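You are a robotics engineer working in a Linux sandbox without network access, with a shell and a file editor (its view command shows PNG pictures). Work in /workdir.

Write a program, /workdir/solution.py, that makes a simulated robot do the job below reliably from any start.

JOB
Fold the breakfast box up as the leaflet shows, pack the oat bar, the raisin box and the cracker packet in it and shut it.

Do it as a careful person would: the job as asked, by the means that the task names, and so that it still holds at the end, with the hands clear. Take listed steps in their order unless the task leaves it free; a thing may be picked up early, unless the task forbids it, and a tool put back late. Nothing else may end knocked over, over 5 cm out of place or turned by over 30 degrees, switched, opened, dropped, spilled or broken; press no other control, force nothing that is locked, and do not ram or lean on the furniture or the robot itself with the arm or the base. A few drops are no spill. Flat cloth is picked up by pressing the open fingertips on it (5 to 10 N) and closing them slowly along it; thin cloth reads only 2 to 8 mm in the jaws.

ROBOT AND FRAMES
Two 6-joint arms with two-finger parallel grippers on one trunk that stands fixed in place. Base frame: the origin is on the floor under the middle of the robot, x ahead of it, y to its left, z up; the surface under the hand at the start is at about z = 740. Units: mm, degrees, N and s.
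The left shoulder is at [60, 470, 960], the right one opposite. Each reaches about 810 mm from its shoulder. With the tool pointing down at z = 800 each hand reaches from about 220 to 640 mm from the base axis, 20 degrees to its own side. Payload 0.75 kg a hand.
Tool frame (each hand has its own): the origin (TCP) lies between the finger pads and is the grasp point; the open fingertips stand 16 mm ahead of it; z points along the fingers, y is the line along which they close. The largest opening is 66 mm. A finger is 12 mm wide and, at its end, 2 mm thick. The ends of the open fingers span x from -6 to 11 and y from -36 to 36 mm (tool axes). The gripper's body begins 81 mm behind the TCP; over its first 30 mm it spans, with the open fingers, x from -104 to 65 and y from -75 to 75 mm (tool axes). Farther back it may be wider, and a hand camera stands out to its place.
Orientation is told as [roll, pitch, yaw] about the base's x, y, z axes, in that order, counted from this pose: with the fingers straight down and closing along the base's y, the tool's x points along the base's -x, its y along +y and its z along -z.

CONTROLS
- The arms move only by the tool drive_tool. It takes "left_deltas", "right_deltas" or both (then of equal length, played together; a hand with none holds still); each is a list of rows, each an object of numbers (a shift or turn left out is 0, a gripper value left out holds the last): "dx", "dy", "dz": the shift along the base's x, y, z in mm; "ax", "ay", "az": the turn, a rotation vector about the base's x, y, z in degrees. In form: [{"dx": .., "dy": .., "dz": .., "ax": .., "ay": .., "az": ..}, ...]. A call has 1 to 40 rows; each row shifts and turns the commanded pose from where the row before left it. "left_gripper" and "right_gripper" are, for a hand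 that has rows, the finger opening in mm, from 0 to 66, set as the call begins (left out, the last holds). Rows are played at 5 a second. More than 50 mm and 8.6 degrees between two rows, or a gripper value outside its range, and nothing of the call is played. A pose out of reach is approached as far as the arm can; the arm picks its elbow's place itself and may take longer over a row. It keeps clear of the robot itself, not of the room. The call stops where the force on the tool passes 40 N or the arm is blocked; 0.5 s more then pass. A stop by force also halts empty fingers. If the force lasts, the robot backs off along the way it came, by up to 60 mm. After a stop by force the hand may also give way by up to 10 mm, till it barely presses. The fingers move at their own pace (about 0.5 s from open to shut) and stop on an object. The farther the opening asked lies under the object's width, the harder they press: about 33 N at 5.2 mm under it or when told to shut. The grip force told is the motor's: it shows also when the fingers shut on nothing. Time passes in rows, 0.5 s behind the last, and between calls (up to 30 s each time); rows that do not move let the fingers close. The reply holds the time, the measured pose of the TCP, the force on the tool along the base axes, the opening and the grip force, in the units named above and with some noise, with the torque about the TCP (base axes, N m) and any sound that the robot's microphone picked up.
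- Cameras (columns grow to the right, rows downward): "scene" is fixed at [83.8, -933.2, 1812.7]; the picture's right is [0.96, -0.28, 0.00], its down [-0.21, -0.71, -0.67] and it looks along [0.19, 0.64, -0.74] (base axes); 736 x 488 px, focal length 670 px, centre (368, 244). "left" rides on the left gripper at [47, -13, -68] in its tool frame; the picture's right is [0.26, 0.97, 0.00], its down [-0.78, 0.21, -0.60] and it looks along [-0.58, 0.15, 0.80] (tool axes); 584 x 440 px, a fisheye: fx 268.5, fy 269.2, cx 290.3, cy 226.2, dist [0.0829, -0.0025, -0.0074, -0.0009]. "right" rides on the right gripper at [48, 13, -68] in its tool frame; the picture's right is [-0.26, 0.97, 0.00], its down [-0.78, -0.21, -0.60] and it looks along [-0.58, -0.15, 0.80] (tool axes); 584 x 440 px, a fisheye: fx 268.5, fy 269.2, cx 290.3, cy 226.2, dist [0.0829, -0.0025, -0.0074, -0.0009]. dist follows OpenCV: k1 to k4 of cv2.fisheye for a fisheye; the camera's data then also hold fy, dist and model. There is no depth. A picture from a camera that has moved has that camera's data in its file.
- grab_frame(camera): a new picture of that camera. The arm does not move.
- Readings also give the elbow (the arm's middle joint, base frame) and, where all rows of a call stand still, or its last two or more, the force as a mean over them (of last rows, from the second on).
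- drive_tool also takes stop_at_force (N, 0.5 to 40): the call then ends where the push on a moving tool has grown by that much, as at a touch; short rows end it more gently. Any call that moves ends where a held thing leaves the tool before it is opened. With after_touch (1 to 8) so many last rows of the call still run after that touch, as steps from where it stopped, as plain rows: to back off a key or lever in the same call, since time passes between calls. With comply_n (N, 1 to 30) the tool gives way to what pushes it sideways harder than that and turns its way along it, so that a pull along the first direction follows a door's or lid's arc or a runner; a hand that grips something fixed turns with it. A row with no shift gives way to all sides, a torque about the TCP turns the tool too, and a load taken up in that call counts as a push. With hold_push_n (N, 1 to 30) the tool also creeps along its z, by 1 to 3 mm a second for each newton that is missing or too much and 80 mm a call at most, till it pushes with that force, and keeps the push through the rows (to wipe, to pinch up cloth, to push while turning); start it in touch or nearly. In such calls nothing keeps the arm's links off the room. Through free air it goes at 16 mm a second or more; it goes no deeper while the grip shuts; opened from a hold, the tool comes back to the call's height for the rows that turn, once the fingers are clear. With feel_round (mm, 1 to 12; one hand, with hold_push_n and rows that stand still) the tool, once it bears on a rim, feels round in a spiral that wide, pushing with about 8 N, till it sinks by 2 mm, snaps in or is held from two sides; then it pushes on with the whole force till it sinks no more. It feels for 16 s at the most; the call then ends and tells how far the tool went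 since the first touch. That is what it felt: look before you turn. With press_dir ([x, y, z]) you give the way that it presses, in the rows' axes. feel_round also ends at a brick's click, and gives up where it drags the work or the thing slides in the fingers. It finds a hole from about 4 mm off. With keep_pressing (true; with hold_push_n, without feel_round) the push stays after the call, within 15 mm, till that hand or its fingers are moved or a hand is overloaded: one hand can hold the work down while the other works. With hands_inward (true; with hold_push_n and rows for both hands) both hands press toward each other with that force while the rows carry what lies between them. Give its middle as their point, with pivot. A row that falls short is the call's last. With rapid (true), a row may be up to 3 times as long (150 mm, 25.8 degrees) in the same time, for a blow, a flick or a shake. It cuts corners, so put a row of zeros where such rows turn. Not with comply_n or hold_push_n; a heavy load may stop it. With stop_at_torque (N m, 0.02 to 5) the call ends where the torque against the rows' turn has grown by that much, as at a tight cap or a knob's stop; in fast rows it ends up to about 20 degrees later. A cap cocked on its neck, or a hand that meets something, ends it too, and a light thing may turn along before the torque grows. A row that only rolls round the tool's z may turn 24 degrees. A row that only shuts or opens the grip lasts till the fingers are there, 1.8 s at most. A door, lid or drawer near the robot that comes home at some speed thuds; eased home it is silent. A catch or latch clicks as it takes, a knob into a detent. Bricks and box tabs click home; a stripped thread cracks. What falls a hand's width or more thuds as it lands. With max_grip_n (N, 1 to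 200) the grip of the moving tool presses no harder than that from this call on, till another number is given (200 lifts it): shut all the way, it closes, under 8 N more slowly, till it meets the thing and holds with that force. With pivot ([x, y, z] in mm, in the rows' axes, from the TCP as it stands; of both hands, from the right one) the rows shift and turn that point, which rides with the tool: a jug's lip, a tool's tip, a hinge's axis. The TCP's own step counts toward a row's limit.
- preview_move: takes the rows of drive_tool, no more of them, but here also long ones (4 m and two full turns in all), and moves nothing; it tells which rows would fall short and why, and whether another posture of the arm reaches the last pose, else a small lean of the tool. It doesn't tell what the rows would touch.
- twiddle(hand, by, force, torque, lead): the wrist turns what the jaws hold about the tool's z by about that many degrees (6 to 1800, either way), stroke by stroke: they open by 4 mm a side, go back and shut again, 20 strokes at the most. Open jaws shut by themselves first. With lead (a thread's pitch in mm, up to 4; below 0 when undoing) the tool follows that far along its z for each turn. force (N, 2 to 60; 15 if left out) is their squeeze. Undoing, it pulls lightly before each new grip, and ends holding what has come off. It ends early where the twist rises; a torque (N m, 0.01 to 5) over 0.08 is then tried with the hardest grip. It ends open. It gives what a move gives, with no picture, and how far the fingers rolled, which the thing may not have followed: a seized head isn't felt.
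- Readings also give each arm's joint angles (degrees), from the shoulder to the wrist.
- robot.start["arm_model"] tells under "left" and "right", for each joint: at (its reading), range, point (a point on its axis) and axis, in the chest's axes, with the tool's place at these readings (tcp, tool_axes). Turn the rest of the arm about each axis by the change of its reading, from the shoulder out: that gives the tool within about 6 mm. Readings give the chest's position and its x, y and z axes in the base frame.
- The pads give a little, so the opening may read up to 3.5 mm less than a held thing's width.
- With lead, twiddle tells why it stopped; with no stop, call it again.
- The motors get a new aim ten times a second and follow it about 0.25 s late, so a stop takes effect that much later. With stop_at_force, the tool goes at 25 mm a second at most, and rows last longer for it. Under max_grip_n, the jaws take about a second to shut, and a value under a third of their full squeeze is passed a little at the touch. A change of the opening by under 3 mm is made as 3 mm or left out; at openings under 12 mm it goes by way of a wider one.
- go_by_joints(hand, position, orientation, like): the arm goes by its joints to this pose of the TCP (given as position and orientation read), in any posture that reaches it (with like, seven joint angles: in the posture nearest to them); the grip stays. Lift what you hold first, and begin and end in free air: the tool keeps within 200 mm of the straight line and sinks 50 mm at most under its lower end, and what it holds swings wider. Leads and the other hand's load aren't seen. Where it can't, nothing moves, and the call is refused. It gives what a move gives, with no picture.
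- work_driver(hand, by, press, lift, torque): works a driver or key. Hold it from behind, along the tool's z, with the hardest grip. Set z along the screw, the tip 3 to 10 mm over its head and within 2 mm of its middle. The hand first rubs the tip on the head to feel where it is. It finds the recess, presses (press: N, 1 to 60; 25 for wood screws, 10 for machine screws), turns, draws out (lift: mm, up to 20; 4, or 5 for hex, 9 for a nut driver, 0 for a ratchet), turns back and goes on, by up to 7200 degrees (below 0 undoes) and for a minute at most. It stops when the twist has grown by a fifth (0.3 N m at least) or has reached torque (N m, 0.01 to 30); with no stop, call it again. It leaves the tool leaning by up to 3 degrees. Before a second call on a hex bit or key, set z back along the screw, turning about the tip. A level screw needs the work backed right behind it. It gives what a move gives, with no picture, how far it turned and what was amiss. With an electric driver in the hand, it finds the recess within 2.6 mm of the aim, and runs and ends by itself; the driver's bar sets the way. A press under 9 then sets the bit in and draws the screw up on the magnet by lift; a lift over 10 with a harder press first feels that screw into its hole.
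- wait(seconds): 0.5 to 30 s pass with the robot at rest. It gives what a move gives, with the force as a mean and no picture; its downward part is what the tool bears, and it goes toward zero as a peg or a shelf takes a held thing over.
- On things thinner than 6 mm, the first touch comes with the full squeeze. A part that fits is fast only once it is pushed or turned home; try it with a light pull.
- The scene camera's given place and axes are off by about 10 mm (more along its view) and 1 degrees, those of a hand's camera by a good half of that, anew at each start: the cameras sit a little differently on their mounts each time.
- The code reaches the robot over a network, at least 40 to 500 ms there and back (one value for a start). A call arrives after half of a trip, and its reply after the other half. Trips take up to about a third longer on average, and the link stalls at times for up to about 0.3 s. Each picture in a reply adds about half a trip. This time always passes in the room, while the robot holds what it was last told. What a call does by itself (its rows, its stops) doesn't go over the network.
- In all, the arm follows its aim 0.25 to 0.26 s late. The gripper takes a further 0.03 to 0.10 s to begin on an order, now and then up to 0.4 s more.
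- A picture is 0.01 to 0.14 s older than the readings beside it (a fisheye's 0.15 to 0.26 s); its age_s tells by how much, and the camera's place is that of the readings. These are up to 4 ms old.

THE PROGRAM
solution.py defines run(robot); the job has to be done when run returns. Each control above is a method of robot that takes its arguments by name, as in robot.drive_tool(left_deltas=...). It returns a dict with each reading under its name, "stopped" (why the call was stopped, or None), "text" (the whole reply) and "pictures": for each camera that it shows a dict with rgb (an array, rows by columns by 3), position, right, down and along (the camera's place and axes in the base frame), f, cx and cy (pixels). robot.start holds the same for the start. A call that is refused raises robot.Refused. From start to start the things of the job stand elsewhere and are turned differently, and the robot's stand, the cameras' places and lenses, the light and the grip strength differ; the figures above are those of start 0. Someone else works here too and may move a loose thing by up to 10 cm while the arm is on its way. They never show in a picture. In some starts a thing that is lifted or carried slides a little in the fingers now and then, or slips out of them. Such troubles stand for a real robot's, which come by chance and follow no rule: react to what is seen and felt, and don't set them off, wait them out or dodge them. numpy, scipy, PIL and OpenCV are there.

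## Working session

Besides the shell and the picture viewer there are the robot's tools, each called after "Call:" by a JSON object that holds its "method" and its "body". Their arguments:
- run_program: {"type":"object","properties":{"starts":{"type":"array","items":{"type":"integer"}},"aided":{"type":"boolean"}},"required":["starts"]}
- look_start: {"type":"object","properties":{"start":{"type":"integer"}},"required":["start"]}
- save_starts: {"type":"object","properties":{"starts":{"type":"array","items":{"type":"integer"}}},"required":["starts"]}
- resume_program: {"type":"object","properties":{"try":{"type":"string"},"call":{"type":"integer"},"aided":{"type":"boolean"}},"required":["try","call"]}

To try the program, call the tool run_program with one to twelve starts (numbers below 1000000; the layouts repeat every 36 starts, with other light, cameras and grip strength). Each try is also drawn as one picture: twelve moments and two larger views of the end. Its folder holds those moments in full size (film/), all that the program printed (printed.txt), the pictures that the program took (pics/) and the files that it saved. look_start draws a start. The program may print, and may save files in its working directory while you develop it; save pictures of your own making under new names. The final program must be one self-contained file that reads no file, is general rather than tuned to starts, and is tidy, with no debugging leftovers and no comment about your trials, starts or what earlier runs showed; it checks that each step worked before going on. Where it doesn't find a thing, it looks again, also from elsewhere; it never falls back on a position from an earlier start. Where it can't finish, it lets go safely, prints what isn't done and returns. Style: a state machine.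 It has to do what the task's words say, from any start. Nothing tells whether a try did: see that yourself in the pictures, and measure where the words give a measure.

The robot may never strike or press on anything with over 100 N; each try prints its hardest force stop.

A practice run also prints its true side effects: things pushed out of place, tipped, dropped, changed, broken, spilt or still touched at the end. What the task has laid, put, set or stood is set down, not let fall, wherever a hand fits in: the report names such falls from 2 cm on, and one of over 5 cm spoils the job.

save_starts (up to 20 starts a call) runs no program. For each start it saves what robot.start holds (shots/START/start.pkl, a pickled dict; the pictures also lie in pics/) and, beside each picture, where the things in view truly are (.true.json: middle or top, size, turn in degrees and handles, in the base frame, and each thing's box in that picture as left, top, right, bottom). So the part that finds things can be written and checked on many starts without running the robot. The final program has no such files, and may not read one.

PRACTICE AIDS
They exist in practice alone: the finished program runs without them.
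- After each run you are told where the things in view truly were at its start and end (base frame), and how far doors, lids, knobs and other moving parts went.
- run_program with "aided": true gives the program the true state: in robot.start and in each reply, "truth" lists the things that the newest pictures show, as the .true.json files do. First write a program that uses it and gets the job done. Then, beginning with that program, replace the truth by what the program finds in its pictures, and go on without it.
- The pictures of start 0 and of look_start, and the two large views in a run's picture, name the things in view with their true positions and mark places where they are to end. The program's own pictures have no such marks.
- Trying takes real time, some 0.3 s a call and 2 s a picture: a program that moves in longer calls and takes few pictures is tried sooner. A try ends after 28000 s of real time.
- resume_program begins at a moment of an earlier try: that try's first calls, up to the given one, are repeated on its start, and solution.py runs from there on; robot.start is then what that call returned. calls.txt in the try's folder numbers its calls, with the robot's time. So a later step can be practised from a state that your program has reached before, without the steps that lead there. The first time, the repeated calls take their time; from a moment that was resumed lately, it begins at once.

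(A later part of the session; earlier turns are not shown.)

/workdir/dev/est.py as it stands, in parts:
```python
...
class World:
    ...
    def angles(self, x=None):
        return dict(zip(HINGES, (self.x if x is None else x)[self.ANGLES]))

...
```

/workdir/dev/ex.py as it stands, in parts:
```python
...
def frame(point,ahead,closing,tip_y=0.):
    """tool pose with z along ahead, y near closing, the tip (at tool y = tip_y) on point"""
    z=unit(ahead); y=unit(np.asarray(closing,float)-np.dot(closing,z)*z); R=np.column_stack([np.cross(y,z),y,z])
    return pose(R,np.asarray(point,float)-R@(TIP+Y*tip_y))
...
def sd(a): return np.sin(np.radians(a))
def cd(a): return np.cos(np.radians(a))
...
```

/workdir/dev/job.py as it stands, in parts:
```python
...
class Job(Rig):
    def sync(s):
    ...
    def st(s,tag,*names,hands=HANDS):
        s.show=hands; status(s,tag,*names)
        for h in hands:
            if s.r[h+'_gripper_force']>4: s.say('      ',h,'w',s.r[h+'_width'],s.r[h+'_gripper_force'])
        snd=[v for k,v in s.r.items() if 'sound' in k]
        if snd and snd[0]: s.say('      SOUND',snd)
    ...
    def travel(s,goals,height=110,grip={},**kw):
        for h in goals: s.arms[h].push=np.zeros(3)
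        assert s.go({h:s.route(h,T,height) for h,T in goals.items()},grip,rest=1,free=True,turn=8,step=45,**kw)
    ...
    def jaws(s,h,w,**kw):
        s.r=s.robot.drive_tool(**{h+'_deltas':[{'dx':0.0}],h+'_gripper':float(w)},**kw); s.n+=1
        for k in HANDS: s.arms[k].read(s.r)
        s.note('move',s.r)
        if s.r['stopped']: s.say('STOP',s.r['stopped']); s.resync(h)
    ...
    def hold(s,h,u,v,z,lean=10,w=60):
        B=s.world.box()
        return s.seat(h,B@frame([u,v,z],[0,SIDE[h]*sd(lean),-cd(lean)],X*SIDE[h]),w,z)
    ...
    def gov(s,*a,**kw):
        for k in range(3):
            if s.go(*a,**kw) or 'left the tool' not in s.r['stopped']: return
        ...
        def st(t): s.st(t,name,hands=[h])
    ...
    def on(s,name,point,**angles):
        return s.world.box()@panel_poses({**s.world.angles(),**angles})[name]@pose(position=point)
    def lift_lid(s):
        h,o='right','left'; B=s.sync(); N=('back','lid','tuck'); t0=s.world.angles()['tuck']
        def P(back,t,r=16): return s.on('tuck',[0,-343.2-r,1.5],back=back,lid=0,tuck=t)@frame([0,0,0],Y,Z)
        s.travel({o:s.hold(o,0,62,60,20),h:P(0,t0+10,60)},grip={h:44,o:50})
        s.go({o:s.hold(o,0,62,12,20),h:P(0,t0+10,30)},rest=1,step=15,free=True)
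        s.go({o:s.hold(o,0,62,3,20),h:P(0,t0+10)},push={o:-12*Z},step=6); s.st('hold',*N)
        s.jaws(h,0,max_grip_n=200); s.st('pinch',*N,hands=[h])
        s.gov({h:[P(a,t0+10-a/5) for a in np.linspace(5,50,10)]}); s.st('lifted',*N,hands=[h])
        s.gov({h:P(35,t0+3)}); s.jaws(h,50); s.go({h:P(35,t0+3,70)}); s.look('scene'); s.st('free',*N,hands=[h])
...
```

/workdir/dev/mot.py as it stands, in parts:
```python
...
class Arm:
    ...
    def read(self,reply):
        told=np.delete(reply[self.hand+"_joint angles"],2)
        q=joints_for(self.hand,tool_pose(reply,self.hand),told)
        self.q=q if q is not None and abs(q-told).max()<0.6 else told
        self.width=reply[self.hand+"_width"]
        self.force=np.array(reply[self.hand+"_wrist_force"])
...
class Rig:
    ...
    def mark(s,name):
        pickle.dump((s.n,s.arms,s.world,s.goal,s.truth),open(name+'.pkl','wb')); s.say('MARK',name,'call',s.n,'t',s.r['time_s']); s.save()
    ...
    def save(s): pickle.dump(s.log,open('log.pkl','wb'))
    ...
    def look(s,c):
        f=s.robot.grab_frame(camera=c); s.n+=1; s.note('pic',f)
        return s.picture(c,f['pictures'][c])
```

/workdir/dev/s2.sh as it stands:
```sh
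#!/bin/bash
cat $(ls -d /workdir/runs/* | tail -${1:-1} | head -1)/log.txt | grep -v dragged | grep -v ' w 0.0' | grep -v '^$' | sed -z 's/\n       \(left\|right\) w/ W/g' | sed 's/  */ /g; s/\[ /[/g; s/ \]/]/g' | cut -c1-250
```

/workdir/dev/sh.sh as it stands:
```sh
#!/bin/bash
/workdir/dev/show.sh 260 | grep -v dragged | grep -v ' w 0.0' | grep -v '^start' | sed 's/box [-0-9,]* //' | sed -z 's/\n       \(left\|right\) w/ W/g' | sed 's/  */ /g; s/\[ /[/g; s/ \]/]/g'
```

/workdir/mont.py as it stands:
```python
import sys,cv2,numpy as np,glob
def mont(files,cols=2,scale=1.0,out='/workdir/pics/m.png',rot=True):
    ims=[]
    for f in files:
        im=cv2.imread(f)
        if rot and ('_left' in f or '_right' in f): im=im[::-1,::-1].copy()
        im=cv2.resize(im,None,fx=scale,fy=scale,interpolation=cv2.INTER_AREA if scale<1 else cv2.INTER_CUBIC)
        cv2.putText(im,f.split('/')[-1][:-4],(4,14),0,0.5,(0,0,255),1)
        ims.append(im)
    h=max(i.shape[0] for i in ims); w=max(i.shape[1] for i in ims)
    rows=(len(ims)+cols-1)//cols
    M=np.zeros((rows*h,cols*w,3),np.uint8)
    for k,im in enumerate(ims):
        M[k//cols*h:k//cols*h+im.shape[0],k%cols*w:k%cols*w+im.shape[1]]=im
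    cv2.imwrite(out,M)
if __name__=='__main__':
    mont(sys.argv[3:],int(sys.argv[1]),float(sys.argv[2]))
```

Call:
{"method": "resume_program", "body": {"try": "runs/052_start10", "call": 311, "aided": true}}

```text
start 10: the program ran to its end; ended at 606 s after 24 calls; force stops 2, the hardest at 50 N; side effects: none; picture: runs/054_start10/film.png
truly, at the start (base frame, mm): breakfast box middle [335.0, -22.0, 741.0], turned 175.0 degrees; oat bar middle [253.0, 392.0, 750.0], turned -6.0 degrees; breakfast box inside top [335.0, -24.0, 743.0], turned 175.0 degrees; raisin box middle [420.0, 389.0, 749.0], turned 81.0 degrees; cracker packet middle [583.0, 158.0, 750.0], turned 11.0 degrees; breakfast box right side middle [215.0, -12.0, 741.0], turned to 0.0 degrees (shut 90.0, open 0.0); breakfast box back wall middle [324.0, -148.0, 741.0], turned to -0.0 degrees (shut 90.0, open 0.0); breakfast box front wall middle [346.0, 103.0, 741.0], turned to -0.0 degrees (shut 90.0, open 0.0); breakfast box right back ear middle [204.0, -136.0, 741.0], turned to 0.0 degrees (shut 90.0, open 0.0); breakfast box right front ear middle [226.0, 115.0, 741.0], turned to -0.0 degrees (shut 90.0, open 0.0); breakfast box wall top middle [348.0, 130.0, 741.0], turned to -0.0 degrees (shut 90.0, open 0.0); breakfast box left side middle [455.0, -33.0, 741.0], turned to 0.0 degrees (shut 90.0, open 0.0); breakfast box inner wall middle [351.0, 157.0, 741.0], turned to 0.0 degrees (shut 90.0, open 0.0); breakfast box left back ear middle [444.0, -158.0, 741.0], turned to 0.0 degrees (shut 90.0, open 0.0); breakfast box left front ear middle [466.0, 94.0, 741.0], turned to -0.0 degrees (shut 90.0, open 0.0); breakfast box lid middle [313.0, -268.0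, 741.0], turned to 0.0 degrees (shut 90.0, open 0.0)
truly, at the end (base frame, mm): breakfast box middle [411.0, 281.0, 741.0], turned 179.0 degrees; oat bar middle [253.0, 392.0, 750.0], turned -6.0 degrees; breakfast box inside top [411.0, 279.0, 743.0], turned 179.0 degrees; raisin box middle [419.0, 416.0, 749.0], turned 89.0 degrees; cracker packet middle [583.0, 158.0, 750.0], turned 11.0 degrees; breakfast box back wall middle [409.0, 155.0, 742.0], turned to 0.0 degrees (shut 90.0, open 0.0); breakfast box left back ear middle [480.0, 173.0, 766.0], turned to 72.0 degrees (shut 90.0, open 0.0); breakfast box right back ear middle [339.0, 178.0, 766.0], turned to 77.1 degrees (shut 90.0, open 0.0); breakfast box lid middle [407.0, 39.0, 771.0], turned to 18.0 degrees (shut 90.0, open 0.0); breakfast box left lid wing middle [504.0, 40.0, 790.0], turned to 73.7 degrees (shut 90.0, open 0.0); breakfast box right lid wing middle [307.0, 43.0, 789.0], turned to 64.7 degrees (shut 90.0, open 0.0); breakfast box left side middle [508.0, 279.0, 766.0], turned to 88.8 degrees (shut 90.0, open 0.0); breakfast box right side middle [314.0, 282.0, 766.0], turned to 88.8 degrees (shut 90.0, open 0.0); breakfast box lid flap middle [405.0, -56.0, 821.0], turned to 63.2 degrees (shut 90.0, open 0.0); breakfast box inner wall middle [412.0, 375.0, 767.0], turned to 97.4 degrees (shut 90.0, open 0.0); breakfast box wall top middle [412.0, 379.0, 790.0], turned to 81.7 degrees (shut 90.0, open 0.0)
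truly, parts that move: breakfast box right side turns from 90 (shut) to 0 (open) degrees: 0 at the start, 0 to 90.1 on the way, 88.8 at the end; breakfast box back wall turns from 90 (shut) to 0 (open) degrees: -0 at the start, -1.6 to 13.4 on the way, 0 at the end; breakfast box front wall turns from 90 (shut) to 0 (open) degrees: -0 at the start, -0 to 89.5 on the way, 89.5 at the end; breakfast box right back ear turns from 90 (shut) to 0 (open) degrees: 0 at the start, 0 to 77.1 on the way, 77.1 at the end; breakfast box right front ear turns from 90 (shut) to 0 (open) degrees: -0 at the start, -0 to -0 on the way, -0 at the end; breakfast box wall top turns from 90 (shut) to 0 (open) degrees: -0 at the start, -0 to 81.7 on the way, 81.7 at the end; breakfast box left side turns from 90 (shut) to 0 (open) degrees: 0 at the start, 0 to 89.8 on the way, 88.8 at the end; breakfast box inner wall turns from 90 (shut) to 0 (open) degrees: 0 at the start, 0 to 99.2 on the way, 97.4 at the end
```

```bash
cd /workdir; dev/s2.sh
```

```text
hold 316 box 414,53,-1 tilt3 back (-0.0) lid -1.8 tuck 63.0 l tip [-2. 56.6 8.6] err [-2.1 -5.4 2.4] F [4 -5 18] r tip [-1.4 -349.1 15.6] err [-1.4 -1.2 -1.2] F [-5 -2 4]
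pinch 317 box 414,54,-1 tilt2 back (-0.0) lid -1.3 tuck 73.9 r tip [-2. -343.8 15.8] err [-2. 3.9 -1.] F [-6 1 3] W 1.9 21.1
lifted 318 box 414,54,-1 tilt3 back (-0.0) lid 35.2 tuck 57.3 r tip [-0.9 -249.6 197.5] err [-0.8 0.9 -3.8] F [-8 -9 -4] W 1.9 21.0
free 322 box 414,55,-1 tilt2 back -1.6 lid 6.2 tuck 62.6 r tip [0.3 -286.1 207.1] err [0.2 -0.1 -1.6] F [0 0 -3]
MARK lifted call 322 t 586.1
STOP stopped in row 19 (right hand): the force on the tool passed its limit at 50 N (the readings are from after the stop); the commanded pose is now the measured one
STOP stopped in row 3 (right hand): the force on the tool passed its limit at 40 N (the readings are from after the stop); the commanded pose is now the measured one
up 325 box 413,57,-1 back -0.0 lid 6.4 tuck 62.6 wing- (64.7) wing+ 73.7 bear+ 77.6 r tip [12.4 -393.3 6.1] err [0. 0. 0.] F [1 1 2]
MARK up call 325 t 592.3
lid15 326 box 406,215,0 back 13.4 lid 49.0 tuck 65.4 wing- 64.7 wing+ 73.7 bear+ 75.9 r tip [0.7 -63.3 212.9] err [0.7 -1.9 0.1] F [-9 -8 -1]
lid30 327 box 406,216,0 back 8.4 lid 61.8 tuck 102.7 wing- 64.7 wing+ 73.7 bear+ 75.7 r tip [2.4 -21.6 200.7] err [2.4 -1. 3.8] F [-9 -11 1]
MARK lid30 call 327 t 597.1
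stop 329 box 411,281,-1 back 0.0 lid 18.0 tuck 63.2 wing- 64.7 wing+ 73.7 side+ 88.8 l tip [6.3 98.4 37.5] err [5.8 -13.3 17.8] F [-4 3 3] r tip [0.7 -20.3 198.4] err [0.8 0.3 1.6] F [-7 -7 0]
lid40 330 box 411,281,-1 back 0.0 lid 18.0 tuck 63.2 wing- 64.7 wing+ 73.7 side+ 88.8 r tip [-1.1 4. 181.2] err [-1. 0.3 0.6] F [-9 -10 -1]
lid50 331 box 411,281,-1 back 0.0 lid 18.0 tuck 63.2 wing- 64.7 wing+ 73.7 side+ 88.8 r tip [0.3 25.5 161.7] err [0.3 0.7 1.4] F [-9 -12 -1]
lid60 332 box 411,281,-1 back 0.0 lid 18.0 tuck 63.2 wing- 64.7 wing+ 73.7 side+ 88.8 r tip [-0.8 41.5 137.1] err [-0.7 -0.7 0.5] F [-9 -13 0]
lid70 333 box 411,281,-1 back 0.0 lid 18.0 tuck 63.2 wing- 64.7 wing+ 73.7 side+ 88.8 r tip [0.7 56.6 112.] err [0.7 1.5 1.6] F [-10 -15 0]
lid78 334 box 411,281,-1 back 0.0 lid 18.0 tuck 63.2 wing- 64.7 wing+ 73.7 side+ 88.8 r tip [1.7 62.4 89.1] err [1.7 0.4 1.1] F [-10 -14 2]
MARK lid78 call 335 t 605.4
```

```bash
cd /workdir; ls runs/054_start10/film runs/054_start10/pics; python3 mont.py 2 1.0 runs/054_start10/film/0[2-5]*.png
```

```text
runs/054_start10/film:
00_569s.png
01_571s.png
02_571s.png
03_586s.png
04_586s.png
05_593s.png
06_593s.png
07_599s.png
08_599s.png
09_606s.png
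10_606s.png
11_606s.png

runs/054_start10/pics:
370_right.json
370_right.png
372_scene.json
372_scene.png
381_scene.json
381_scene.png
384_scene.json
384_scene.png
388_scene.json
388_scene.png
394_scene.json
394_scene.png
```

View /workdir/pics/m.png

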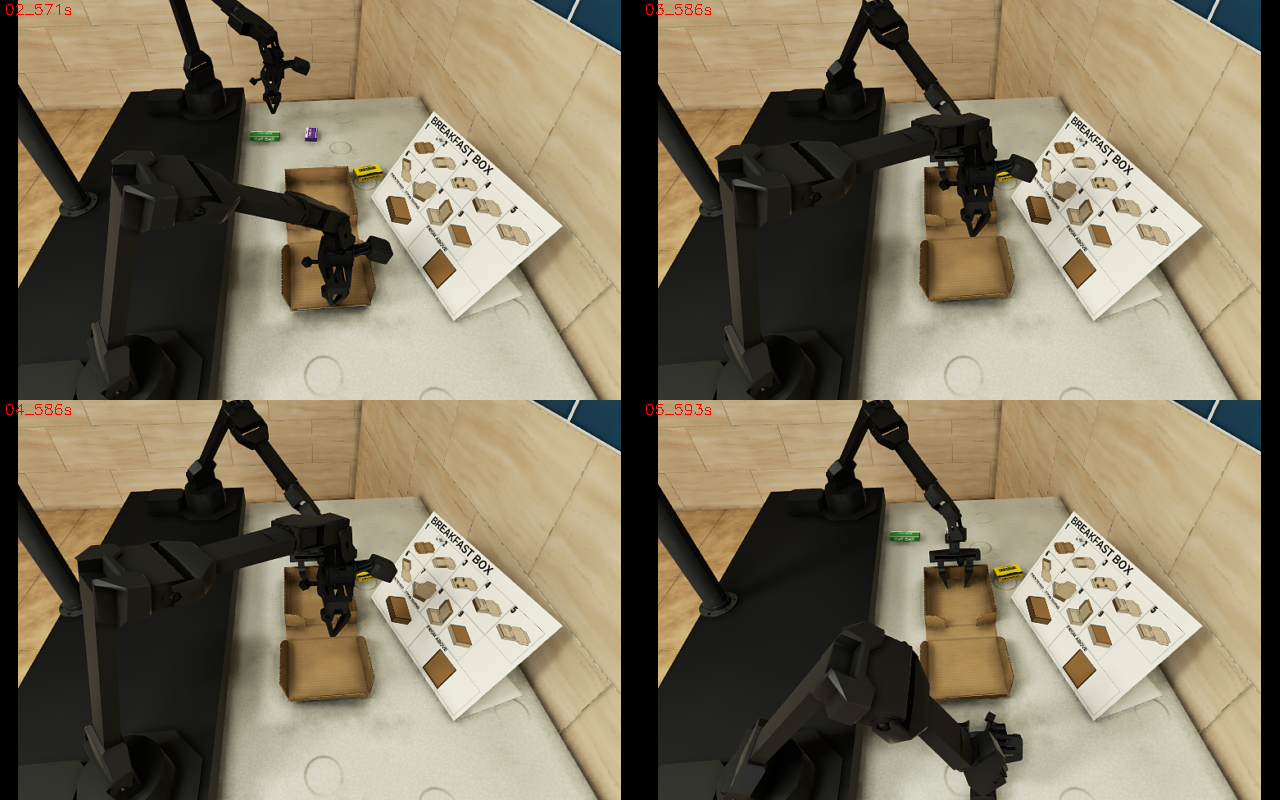

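```bash
cd /workdir; python3 - <<'E'
p='dev/job.py'; t=open(p).read()
a=t.index("    def lift_lid")
t=t[:a]+'''    def lift_lid(s,top=62):
        h,o='right','left'; B=s.sync(); N=('back','lid','tuck'); t0=s.world.angles()['tuck']
        def P(back,t,r=16,out=0): return s.on('tuck',[0,-343.2-r,1.5-out],back=back,lid=0,tuck=t)@frame([0,0,0],Y,Z)
        s.travel({o:s.hold(o,0,35,60,15),h:P(0,t0+10,60)},grip={h:44,o:50})
        s.go({o:s.hold(o,0,35,12,15),h:P(0,t0+10,30)},rest=1,step=15,free=True)
        s.go({o:s.hold(o,0,35,3,15),h:P(0,t0+10)},push={o:-12*Z},step=6); s.st('hold',*N)
        s.jaws(h,0,max_grip_n=200); s.look('scene'); s.st('pinch',*N,hands=[h])
        for part in np.array_split(np.linspace(5,top,12),3):
            s.gov({h:[P(a,t0+10-a/4,out=3) for a in part]}); s.st('lifted',*N,hands=[h])
        s.gov({h:[P(a,t0) for a in np.linspace(top-5,30,5)]}); s.st('lowered',*N,hands=[h]); s.jaws(h,50); s.go({h:P(30,t0,70)}); s.look('scene'); s.st('free',*N,hands=[h])
    def LP(s,back,lid,r=168,lean=None):
        """right tool with its tips on the lid's outer face, r from the lid's crease"""
        p=s.on('lid',[0,-149.7-r,-2],back=back,lid=lid)[:3,3]; B=s.world.box()[:3,:3]
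        a=np.interp(back+lid,[35,90,165],[50,38,35]) if lean is None else lean
        return frame(p,B@[0,sd(a),-cd(a)],B@X)
    def raise_lid(s):
        h,o='right','left'; B=s.sync(); N=('back','lid','tuck','wing-','wing+','bear+'); a0=s.world.angles()['back']
        s.go({h:[s.LP(35,0,290,30),s.LP(8,0,230)]},grip={h:40},free=True,rest=1)
        s.go({h:[s.LP(8,0)]+[s.LP(a,0) for a in np.linspace(15,45,4)]}); s.look('scene'); s.st('45',*N,hands=[h])
        s.go({h:[s.LP(a,0) for a in np.linspace(50,88,5)]}); s.st('up',*N,hands=[h]); s.mark('up')
        for l in (15,30):
            s.go({h:[s.LP(90,l-7),s.LP(90,l)]}); s.st('lid%d'%l,*N,hands=[h])
'''
open(p,'w').write(t)
E
cat > solution.py <<'E'
import sys; sys.path.insert(0,'/workdir/dev')
from job import *
def run(robot):
    s=g=Job(robot,'/workdir/runs/052_start10/tuck.pkl'); g.dz={'left':1.3,'right':1.3}
    h,o='right','left'; N=('back','lid','tuck','wing-','wing+','side+')
    try:
        s.go({h:s.goal[h]}); s.look('scene')
        s.lift_lid(); s.mark('lifted')
        s.raise_lid(); s.look('scene'); s.mark('lid30')
    except (Unreachable,AssertionError) as e: g.say('FAIL',repr(e))
    g.save()
E
```

```text
(no output)
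```

Call:
{"method": "resume_program", "body": {"try": "runs/052_start10", "call": 311, "aided": true}}

```text
start 10: the program ran to its end; ended at 602 s after 21 calls; force stops 0; side effects: early box is still touched; picture: runs/055_start10/film.png
truly, at the start (base frame, mm): breakfast box middle [335.0, -22.0, 741.0], turned 175.0 degrees; oat bar middle [253.0, 392.0, 750.0], turned -6.0 degrees; breakfast box inside top [335.0, -24.0, 743.0], turned 175.0 degrees; raisin box middle [420.0, 389.0, 749.0], turned 81.0 degrees; cracker packet middle [583.0, 158.0, 750.0], turned 11.0 degrees; breakfast box right side middle [215.0, -12.0, 741.0], turned to 0.0 degrees (shut 90.0, open 0.0); breakfast box back wall middle [324.0, -148.0, 741.0], turned to -0.0 degrees (shut 90.0, open 0.0); breakfast box front wall middle [346.0, 103.0, 741.0], turned to -0.0 degrees (shut 90.0, open 0.0); breakfast box right back ear middle [204.0, -136.0, 741.0], turned to 0.0 degrees (shut 90.0, open 0.0); breakfast box right front ear middle [226.0, 115.0, 741.0], turned to -0.0 degrees (shut 90.0, open 0.0); breakfast box wall top middle [348.0, 130.0, 741.0], turned to -0.0 degrees (shut 90.0, open 0.0); breakfast box left side middle [455.0, -33.0, 741.0], turned to 0.0 degrees (shut 90.0, open 0.0); breakfast box inner wall middle [351.0, 157.0, 741.0], turned to 0.0 degrees (shut 90.0, open 0.0); breakfast box left back ear middle [444.0, -158.0, 741.0], turned to 0.0 degrees (shut 90.0, open 0.0); breakfast box left front ear middle [466.0, 94.0, 741.0], turned to -0.0 degrees (shut 90.0, open 0.0); breakfast box lid middle [313.0, -268.0, 741.0], turned to 0.0 degrees (shut 90.0, open 0.0)
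truly, at the end (base frame, mm): breakfast box middle [415.0, 46.0, 741.0], turned 179.0 degrees; oat bar middle [253.0, 392.0, 750.0], turned -6.0 degrees; breakfast box inside top [415.0, 44.0, 743.0], turned 179.0 degrees; raisin box middle [420.0, 389.0, 749.0], turned 81.0 degrees; cracker packet middle [583.0, 158.0, 750.0], turned 11.0 degrees; breakfast box inner wall middle [417.0, 140.0, 767.0], turned to 99.2 degrees (shut 90.0, open 0.0); breakfast box front wall middle [417.0, 148.0, 766.0], turned to 89.5 degrees (shut 90.0, open 0.0); breakfast box wall top middle [417.0, 144.0, 790.0], turned to 79.8 degrees (shut 90.0, open 0.0); breakfast box right side middle [318.0, 47.0, 766.0], turned to 88.6 degrees (shut 90.0, open 0.0); breakfast box left side middle [512.0, 44.0, 766.0], turned to 88.6 degrees (shut 90.0, open 0.0); breakfast box right back ear middle [343.0, -57.0, 766.0], turned to 78.4 degrees (shut 90.0, open 0.0); breakfast box left back ear middle [484.0, -59.0, 766.0], turned to 78.6 degrees (shut 90.0, open 0.0); breakfast box back wall middle [413.0, -80.0, 743.0], turned to 2.6 degrees (shut 90.0, open 0.0); breakfast box lid middle [412.0, -181.0, 802.0], turned to 34.8 degrees (shut 90.0, open 0.0); breakfast box left lid wing middle [509.0, -174.0, 819.0], turned to 73.7 degrees (shut 90.0, open 0.0); breakfast box right lid wing middle [312.0, -171.0, 818.0], turned to 64.7 degrees (shut 90.0, open 0.0)
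truly, parts that move: breakfast box right side turns from 90 (shut) to 0 (open) degrees: 0 at the start, 0 to 90.1 on the way, 88.6 at the end; breakfast box back wall turns from 90 (shut) to 0 (open) degrees: -0 at the start, -0 to 16.3 on the way, 2.6 at the end; breakfast box front wall turns from 90 (shut) to 0 (open) degrees: -0 at the start, -0 to 89.5 on the way, 89.5 at the end; breakfast box right back ear turns from 90 (shut) to 0 (open) degrees: 0 at the start, 0 to 78.4 on the way, 78.4 at the end; breakfast box right front ear turns from 90 (shut) to 0 (open) degrees: -0 at the start, -0 to -0 on the way, -0 at the end; breakfast box wall top turns from 90 (shut) to 0 (open) degrees: -0 at the start, -0 to 79.8 on the way, 79.8 at the end; breakfast box left side turns from 90 (shut) to 0 (open) degrees: 0 at the start, 0 to 89.8 on the way, 88.6 at the end; breakfast box inner wall turns from 90 (shut) to 0 (open) degrees: 0 at the start, 0 to 99.2 on the way, 99.2 at the end
```

```bash
cd /workdir; dev/s2.sh
```

```text
hold 316 box 415,48,-1 back (-0.0) lid -0.2 tuck 63.0 l tip [-1.3 37.2 5.1] err [-1.2 2.1 -0.5] F [-1 2 19] r tip [-0.1 -348.7 15.6] err [-0.1 -0.9 -1.2] F [-4 -1 4]
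pinch 318 box 415,48,-1 back (-0.0) lid -0.1 tuck 73.6 r tip [1.2 -350.5 15.3] err [1.1 -2.6 -1.5] F [-7 -4 3] W 1.9 21.2
lifted 319 box 415,47,-1 back (-0.0) lid 11.2 tuck 65.4 r tip [-0.4 -331.1 101.] err [-0.4 0.1 -1.2] F [2 1 -7] W 1.9 21.3
lifted 320 box 414,47,-2 back (-0.0) lid 28.8 tuck 56.0 r tip [-1.9 -279.2 173.7] err [-1.8 2.9 -3.4] F [-7 -5 -4] W 2.1 21.0
lifted 321 box 415,46,-1 tilt2 back (-0.0) lid 47.5 tuck 48.6 r tip [-0.5 -208.8 224.2] err [-0.4 0.9 -6.] F [-10 -11 -9] W 2.1 20.8
lowered 322 box 415,46,-1 back (-0.0) lid 27.5 tuck 57.4 r tip [0.8 -309.8 138.1] err [0.8 0.2 -0.2] F [8 6 -2] W 1.9 21.1
free 325 box 415,46,-1 back 2.0 lid 13.8 tuck 57.3 r tip [0.2 -306.7 190.4] err [0.2 0.3 -1.8] F [0 0 -5]
MARK lifted call 325 t 589.7
45 328 box 415,46,-1 back (16.3) lid 38.2 tuck 57.3 wing- 64.7 wing+ 73.7 bear+ 78.6 r tip [-0.1 -257.3 150.7] err [-0.2 -0.5 -1.1] F [0 -1 -5]
up 329 box 415,46,-1 back (16.3) lid 80.4 tuck 57.3 wing- 64.7 wing+ 73.7 bear+ 78.6 r tip [0.2 -114. 215.5] err [0.2 -1.4 -1.9] F [-7 -7 -1]
MARK up call 329 t 599.1
lid15 330 box 415,46,-1 back (16.3) lid 91.2 tuck 58.6 wing- 64.7 wing+ 73.7 bear+ 78.6 r tip [0.6 -63. 211.9] err [0.5 -1.5 -0.8] F [-8 -7 0]
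lid30 331 box 415,46,-1 back 3.9 lid 59.1 tuck 62.4 wing- (64.7) wing+ 73.7 bear+ 78.6 r tip [-0.4 -21.4 196.2] err [-0.3 -0.8 -0.7] F [-9 -9 -1]
MARK lid30 call 332 t 601.5
```

```bash
cd /workdir; ls; wc -l dev/*; cat solution.py
```

```text
dev
mont.py
pics
runs
shots
solution.py
start0
t1.py
t2.py
       83 dev/W10.pkl
       71 dev/W17.pkl
        0 dev/__pycache__
  1061934 dev/cal.pkl
      111 dev/est.py
       30 dev/ex.py
      226 dev/geo.py
      412 dev/job.py
       13 dev/lg.py
      124 dev/mot.py
        2 dev/s2.sh
        5 dev/scenecams.pkl
        2 dev/sh.sh
        2 dev/show.sh
       16 dev/t10.py
       13 dev/t11.py
       21 dev/t3.py
       25 dev/t4.py
       29 dev/t5.py
       31 dev/t6.py
       19 dev/t7.py
       25 dev/t8.py
       17 dev/t9.py
       39 dev/util.py
      187 dev/vis.py
  1063437 total
import sys; sys.path.insert(0,'/workdir/dev')
from job import *
def run(robot):
    s=g=Job(robot,'/workdir/runs/052_start10/tuck.pkl'); g.dz={'left':1.3,'right':1.3}
    h,o='right','left'; N=('back','lid','tuck','wing-','wing+','side+')
    try:
        s.go({h:s.goal[h]}); s.look('scene')
        s.lift_lid(); s.mark('lifted')
        s.raise_lid(); s.look('scene'); s.mark('lid30')
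    except (Unreachable,AssertionError) as e: g.say('FAIL',repr(e))
    g.save()wc: dev/__pycache__: Is a directory
```

```bash
cd /workdir; cat dev/geo.py dev/mot.py
```

```text
import numpy as np
import cv2
from scipy.spatial.transform import Rotation

TABLE = 740.0
CARD = 3.0
X, Y, Z = np.eye(3)
TOOL_DOWN = np.diag([-1.0, 1.0, -1.0])


# ---------------------------------------------------------------- geometry

def rot(axis, degrees):
    """Rotation matrix about an axis."""
    return cv2.Rodrigues(unit(axis) * np.radians(degrees))[0]


def expm(vector):
    """Rotation matrix of a rotation vector in degrees."""
    return cv2.Rodrigues(np.radians(np.asarray(vector, float)))[0]


def logm(matrix):
    """Rotation vector, in degrees, of a rotation matrix."""
    return Rotation.from_matrix(matrix).as_rotvec(degrees=True)


def unit(vector):
    vector = np.asarray(vector, float)
    return vector / np.linalg.norm(vector)


def pose(rotation=np.eye(3), position=(0, 0, 0)):
    matrix = np.eye(4)
    matrix[:3, :3] = rotation
    matrix[:3, 3] = position
    return matrix


def inverse(matrix):
    return pose(matrix[:3, :3].T, -matrix[:3, :3].T @ matrix[:3, 3])


def apply(matrix, points):
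    return np.asarray(points, float) @ matrix[:3, :3].T + matrix[:3, 3]


def twist(six):
    """Pose of a shift (mm) and a rotation vector (degrees)."""
    return pose(expm(six[3:]), six[:3])


def turn_about(point, axis, degrees):
    rotation = rot(axis, degrees)
    return pose(rotation, np.asarray(point, float) - rotation @ point)


def on_table(x, y, yaw):
    return pose(rot(Z, yaw), (x, y, TABLE))


def wrap(degrees, period=360.0):
    return (degrees + period / 2) % period - period / 2


# ---------------------------------------------------------------- arm

UPPER = np.array([60.0, 0.0, 300.0])
FOREARM = 300.0
HAND = 199.8
SIDE = {"left": -1.0, "right": 1.0}
JOINT_RANGE = np.array([[-175, 175], [-104, 70], [2, 178], [-175, 175], [-105, 126], [-175, 175]], float)


def shoulder(hand):
    return np.array([60.0, -470.0 * SIDE[hand], 960.0])


def arm_frames(hand, q):
    """Points and axes of the six joints, and the tool's pose."""
    s = SIDE[hand]
    r0 = rot(Z, s * q[0])
    r1 = r0 @ rot(Y, q[1])
    elbow = shoulder(hand) + r1 @ UPPER
    r2 = r1 @ rot(Y, q[2])
    wrist = elbow + r2[:, 2] * FOREARM
    r3 = r2 @ rot(Z, s * q[3])
    r4 = r3 @ rot(Y, q[4])
    r5 = r4 @ rot(Z, s * q[5])
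    points = np.array([shoulder(hand), shoulder(hand), elbow, wrist, wrist, wrist])
    axes = np.array([s * Z, r0[:, 1], r1[:, 1], s * r2[:, 2], r3[:, 1], s * r4[:, 2]])
    return points, axes, pose(r5, wrist + r5[:, 2] * HAND)


def forward(hand, q):
    return arm_frames(hand, q)[2]


def joints_for(hand, tool, near=None):
    """Joint angles that give a tool pose (elbow up), or None out of reach."""
    s = SIDE[hand]
    wrist = tool[:3, 3] - HAND * tool[:3, 2] - shoulder(hand)
    q0 = np.degrees(np.arctan2(wrist[1], wrist[0]))
    out, upper = np.hypot(wrist[0], wrist[1]), np.linalg.norm(UPPER)
    span = np.hypot(out, wrist[2])
    if span > upper + FOREARM - 0.5:
        return None
    bend = np.degrees(np.arccos((span ** 2 - upper ** 2 - FOREARM ** 2) / (2 * upper * FOREARM)))
    lift = np.degrees(np.arccos((span ** 2 + upper ** 2 - FOREARM ** 2) / (2 * upper * span)))
    offset = np.degrees(np.arctan2(UPPER[0], UPPER[2]))
    q1 = np.degrees(np.arctan2(out, wrist[2])) - lift - offset
    q2 = bend + offset
    m = (rot(Z, q0) @ rot(Y, q1 + q2)).T @ tool[:3, :3]
    q4 = np.degrees(np.arccos(np.clip(m[2, 2], -1, 1)))
    q3 = np.degrees(np.arctan2(m[1, 2], m[0, 2]))
    q5 = np.degrees(np.arctan2(m[2, 1], -m[2, 0]))
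    options = [np.array([s * q0, q1, q2, s * q3, q4, s * q5]),
               np.array([s * q0, q1, q2, wrap(s * q3 + 180), -q4, wrap(s * q5 + 180)])]
    if near is None:
        return options[0]
    for q in options:
        q[3:] = near[3:] + wrap(q[3:] - near[3:])
    return min(options, key=lambda q: np.abs(q - near).sum())


def joint_margin(q):
    if q is None:
        return -99.0
    return float(min((q - JOINT_RANGE[:, 0]).min(), (JOINT_RANGE[:, 1] - q).min()))


# ---------------------------------------------------------------- cameras

class Picture:
    """A picture with its lens and the camera pose that came with it."""

    def __init__(self, data):
        self.rgb = np.asarray(data["rgb"])
        axes = np.array([data["right"], data["down"], data["along"]], float).T
        self.told = pose(Rotation.from_matrix(axes).as_matrix(), data["position"])
        self.focal = np.array([data["f"], data.get("fy", data["f"])], float)
        self.centre = np.array([data["cx"], data["cy"]], float)
        self.dist = data["dist"] if data.get("model") == "fisheye" else None
        self.size = np.array(self.rgb.shape[1::-1])
        smooth = cv2.GaussianBlur(self.rgb.astype(np.float32), (0, 0), 0.8)
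        self.light = smooth.mean(2)
        self.brown = np.log((smooth[..., 0] + 8) / (smooth[..., 2] + 8))
        self.dark = 0.27 * np.percentile(self.light, 90)

    def project(self, points):
        """Pixels of points given in the camera's frame."""
        if self.dist is None:
            return points[..., :2] / np.maximum(points[..., 2:], 1.0) * self.focal + self.centre
        radius = np.hypot(points[..., 0], points[..., 1]) + 1e-9
        angle = np.minimum(np.arctan2(radius, points[..., 2]), 1.5)
        k, a2 = self.dist, angle ** 2
        bent = angle * (1 + a2 * (k[0] + a2 * (k[1] + a2 * (k[2] + a2 * k[3]))))
        return points[..., :2] * (bent / radius)[..., None] * self.focal + self.centre

    def rays(self, pixels):
        """Unit rays, in the camera's frame, through pixels."""
        flat = (np.asarray(pixels, float) - self.centre) / self.focal
        if self.dist is None:
            rays = np.concatenate([flat, np.ones_like(flat[..., :1])], -1)
            return rays / np.linalg.norm(rays, axis=-1, keepdims=True)
        bent = np.linalg.norm(flat, axis=-1) + 1e-9
        angle, k = bent.copy(), self.dist
        for _ in range(8):
            a2 = angle ** 2
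            angle = bent / (1 + a2 * (k[0] + a2 * (k[1] + a2 * (k[2] + a2 * k[3]))))
        return np.concatenate([flat * (np.sin(angle) / bent)[..., None], np.cos(angle)[..., None]], -1)

    def sample(self, image, pixels, outside=0.0):
        pixels = pixels.astype(np.float32)
        return cv2.remap(image, pixels[..., 0], pixels[..., 1], cv2.INTER_LINEAR,
                         borderMode=cv2.BORDER_CONSTANT, borderValue=outside)


# ---------------------------------------------------------------- the box
# Box frame: origin under the middle of the floor, y toward the front wall, z up.

def mirrored(half):
    return half + [(-x, y) for x, y in reversed(half)]


def box_panels():
    """name: (parent, point on the crease, crease axis, outline in the flat blank)."""
    panels = {
        "floor": (None, (0, 0), X, mirrored([(96.5, -101.6), (96.5, 101.6)])),
        "front": ("floor", (0, 101.6), X, mirrored([(96.5, 101.6), (96.5, 149.7)])),
        "top": ("front", (0, 149.7), X, mirrored([(93.5, 149.7), (93.5, 156.2)])),
        "inner": ("top", (0, 156.2), X, mirrored([(93.0, 156.2), (91.5, 201.5), (70, 201.5), (69, 203.8),
                                                  (37, 203.8), (36, 201.5)])),
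        "back": ("floor", (0, -101.6), -X, mirrored([(95.0, -149.7), (95.0, -101.6)])),
        "lid": ("back", (0, -149.7), -X, mirrored([(91.7, -343.2), (91.7, -149.7)])),
        "tuck": ("lid", (0, -343.2), -X, mirrored([(74.5, -383.0), (86.0, -343.2)])),
    }
    for tag, s in (("+", 1), ("-", -1)):
        def side(points):
            return [(s * x, y) for x, y in points][::s]
        panels["side" + tag] = ("floor", (s * 96.5, 0), -s * Y,
                                side([(96.5, -98.2), (144.8, -98.2), (144.8, 98.2), (96.5, 98.2)]))
        panels["fear" + tag] = ("side" + tag, (0, 98.2), X,
                                side([(99.0, 98.2), (143.3, 98.2), (143.3, 136), (133, 156.4), (99.0, 156.4)]))
        panels["bear" + tag] = ("side" + tag, (0, -98.2), -X,
                                side([(99.0, -155.5), (133, -155.5), (143.3, -133), (143.3, -98.2), (99.0, -98.2)]))
        panels["wing" + tag] = ("lid", (s * 91.7, 0), -s * Y,
                                side([(91.7, -337), (131.3, -322.5), (131.3, -201), (120, -180), (106, -163.5),
                                      (91.7, -157.5)]))
    return panels


PANELS = box_panels()


def panel_poses(angles):
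    """Pose of each panel: from the flat blank to the box frame."""
    poses = {}
    for name, (parent, point, axis, _) in PANELS.items():
        if parent is None:
            poses[name] = np.eye(4)
        elif angles.get(name, 0.0) == 0.0:
            poses[name] = poses[parent]
        else:
            poses[name] = poses[parent] @ turn_about(np.r_[point, CARD / 2], axis, angles[name])
    return poses
from est import *
import pickle,time
KEYS=("dx","dy","dz","ax","ay","az")
def tool_pose(r,h):
    return pose(Rotation.from_euler("xyz",r[h+"_orientation"],degrees=True).as_matrix()@TOOL_DOWN,r[h+"_position"])
def rpy(p,r=0,pi=0,y=0):
    return pose(Rotation.from_euler("xyz",[r,pi,y],degrees=True).as_matrix()@TOOL_DOWN,p)
def gap(a,b):
    return np.r_[b[:3,3]-a[:3,3],logm(b[:3,:3]@a[:3,:3].T)]
def between(a,b,step=40.,turn=7.):
    d=gap(a,b)
    n=max(1,int(np.ceil(max(np.linalg.norm(d[:3])/step,np.linalg.norm(d[3:])/turn))))
    return [pose(expm(d[3:]*k/n)@a[:3,:3],a[:3,3]+d[:3]*k/n) for k in range(1,n+1)]
STIFFNESS=np.array([200,290,230,60,100,60])*1000*np.radians(1)**2
class Unreachable(Exception): pass

class Arm:
    """Keeps one arm's command, and learns how far sag and friction leave the arm behind it."""
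    def __init__(self,hand,reply):
        self.hand=hand
        self.q=np.delete(reply[hand+"_joint angles"],2)
        self.read(reply)
        self.command=tool_pose(reply,hand)
        self.aim=self.q.copy()
        self.slip=np.zeros(6); self.push=np.zeros(3)
        self.lag=np.r_[np.zeros(6),-0.8,-0.5,0.08,0.8,0.55,0.2,0.25,0.2]
        self.cov=np.diag(np.square([3,3,4,.7,.7,.7,.4,.4,.05,.25,.2,.08,.08,.08]))
        self.lag[:6]=-np.linalg.solve(self.terms(self.q,self.slip)[:,:6],self.terms(self.q,self.slip)@self.lag)
    def read(self,reply):
        told=np.delete(reply[self.hand+"_joint angles"],2)
        q=joints_for(self.hand,tool_pose(reply,self.hand),told)
        self.q=q if q is not None and abs(q-told).max()<0.6 else told
        self.width=reply[self.hand+"_width"]
        self.force=np.array(reply[self.hand+"_wrist_force"])
    def jacobian(self,q):
        points,axes,tool=arm_frames(self.hand,q)
        return np.hstack([np.radians(np.cross(axes,tool[:3,3]-points)),axes]).T,tool
    def terms(self,q,slip):
        jac,tool=self.jacobian(q)
        fixed=np.eye(6); fixed[3:,3:]=tool[:3,:3]
        return np.hstack([fixed,(jac*weight_torques(self.hand,q))[:,1:3],jac*slip])
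    def command_for(self,q):
        self.slip=np.clip(self.slip+(q-self.aim)/0.2,-1,1)
        self.aim=q
        jac,tool=self.jacobian(q)
        lead=self.terms(q,self.slip*(np.array([0,0,0,1,1,1]) if self.__dict__.get('steady') else 1))@self.lag+jac@(jac[:3].T@self.push/STIFFNESS)
        return pose(expm(lead[3:])@tool[:3,:3],tool[:3,3]+lead[:3])
    def learn(self):
        terms=self.terms(self.q,self.slip); jac,tool=self.jacobian(self.q)
        noise=jac@np.diag(np.square(0.06+0.35*self.lag[8:]*(2-abs(self.slip))))@jac.T+np.diag([.3]*3+[.01]*3)
        gain=self.cov@terms.T@np.linalg.inv(terms@self.cov@terms.T+noise)
        self.lag=self.lag+gain@(gap(tool,self.command)-terms@self.lag)
        self.cov=self.cov-gain@terms@self.cov+np.diag([.05]*3+[.002]*3+[0]*8)

class Rig:
    def __init__(s,robot,state=None):
        s.robot=robot; s.r=robot.start; s.log=[]; s.n=0
        s.arms={h:Arm(h,s.r) for h in HANDS}; s.world=World()
        s.f=open('log.txt','w'); s.truth={}
        s.goal={h:s.at(h) for h in HANDS}
        if state: s.n,s.arms,s.world,s.goal,s.truth=pickle.load(open(state,'rb'))
        s.note('start',s.r)
    def mark(s,name):
        pickle.dump((s.n,s.arms,s.world,s.goal,s.truth),open(name+'.pkl','wb')); s.say('MARK',name,'call',s.n,'t',s.r['time_s']); s.save()
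    def say(s,*a):
        with np.printoptions(precision=1,suppress=True,linewidth=200): print(*a,file=s.f,flush=True)
    def note(s,kind,r,**kw):
        for t in r.get('truth',[]): s.truth[t['name']]=dict(t,n=s.n)
        s.log.append(dict(kind=kind,n=s.n,x=s.world.x.copy(),cov=s.world.cov.copy(),q={h:s.arms[h].q for h in HANDS},goal=dict(s.goal),cmd={h:s.arms[h].command for h in HANDS},slip={h:s.arms[h].slip.copy() for h in HANDS},r={k:v for k,v in r.items() if k not in('text',)},**kw))
    def save(s): pickle.dump(s.log,open('log.pkl','wb'))
    def at(s,h): return s.world.tool(h,s.arms[h].q)
    def play(s,paths,grip={},rest=0,free=False,push={},**kw):
        n=max(len(p) for p in paths.values())
        joints={}
        for h,p in paths.items():
            q=s.arms[h].aim; joints[h]=[]
            for T in list(p)+[p[-1]]*(n+rest-len(p)):
                q=s.world.readings_for(h,T,q)
                if joint_margin(q)<0: raise Unreachable((h,T.round(2),q))
                joints[h].append(q)
        rows={h:[] for h in paths}
        before={h:s.arms[h].push for h in push}
        for k in range(n+rest):
            for h in push: s.arms[h].push=before[h]+(np.asarray(push[h],float)-before[h])*min(1,(k+1)/n)
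            goals={h:s.arms[h].command_for(joints[h][k]) for h in paths}
            steps={h:gap(s.arms[h].command,goals[h]) for h in paths}
            parts=max(int(max(np.linalg.norm(d[:3])/49.5,np.linalg.norm(d[3:])/8.5))+1 for d in steps.values())
            for h in paths:
                rows[h]+=[dict(zip(KEYS,map(float,steps[h]/parts)))]*parts
                s.arms[h].command=goals[h]
        s.goal.update({h:p[-1] for h,p in paths.items()})
        total=len(next(iter(rows.values())))
        for a in range(0,total,40):
            args=dict(kw)
            for h in paths:
                args[h+'_deltas']=rows[h][a:a+40]
                if h in grip: args[h+'_gripper']=float(grip[h])
            s.r=s.robot.drive_tool(**args); s.n+=1
            for h in HANDS: s.arms[h].read(s.r)
            s.note('move',s.r)
            if s.r['stopped']:
                s.say('STOP',s.r['stopped'])
                for h in paths:
                    A=s.arms[h]; A.aim=A.q.copy(); s.resync(h); s.goal[h]=s.at(h)
                    A.cov[:6,:6]+=np.diag([9]*3+[.3]*3)
                return False
        if free:
            for h in paths: s.arms[h].learn()
        return True
    def resync(s,h):
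        A=s.arms[h]; p=A.push; A.aim=A.q.copy(); A.slip*=0; A.push=-A.force; A.command=A.command_for(A.q); A.push=p
    def go(s,goals,grip={},rest=0,step=40.,turn=7.,**kw):
        paths={}
        for h,Ts in goals.items():
            paths[h]=[]; a=s.goal[h]
            for T in (Ts if isinstance(Ts,list) else [Ts]): paths[h]+=between(a,T,step,turn); a=T
        return s.play(paths,grip,rest,**kw)
    def picture(s,c,data):
        p=Picture(data); p.name=c
        if c!='scene': p.joints=s.arms[c].q
        return p
    def look(s,c):
        f=s.robot.grab_frame(camera=c); s.n+=1; s.note('pic',f)
        return s.picture(c,f['pictures'][c])
```

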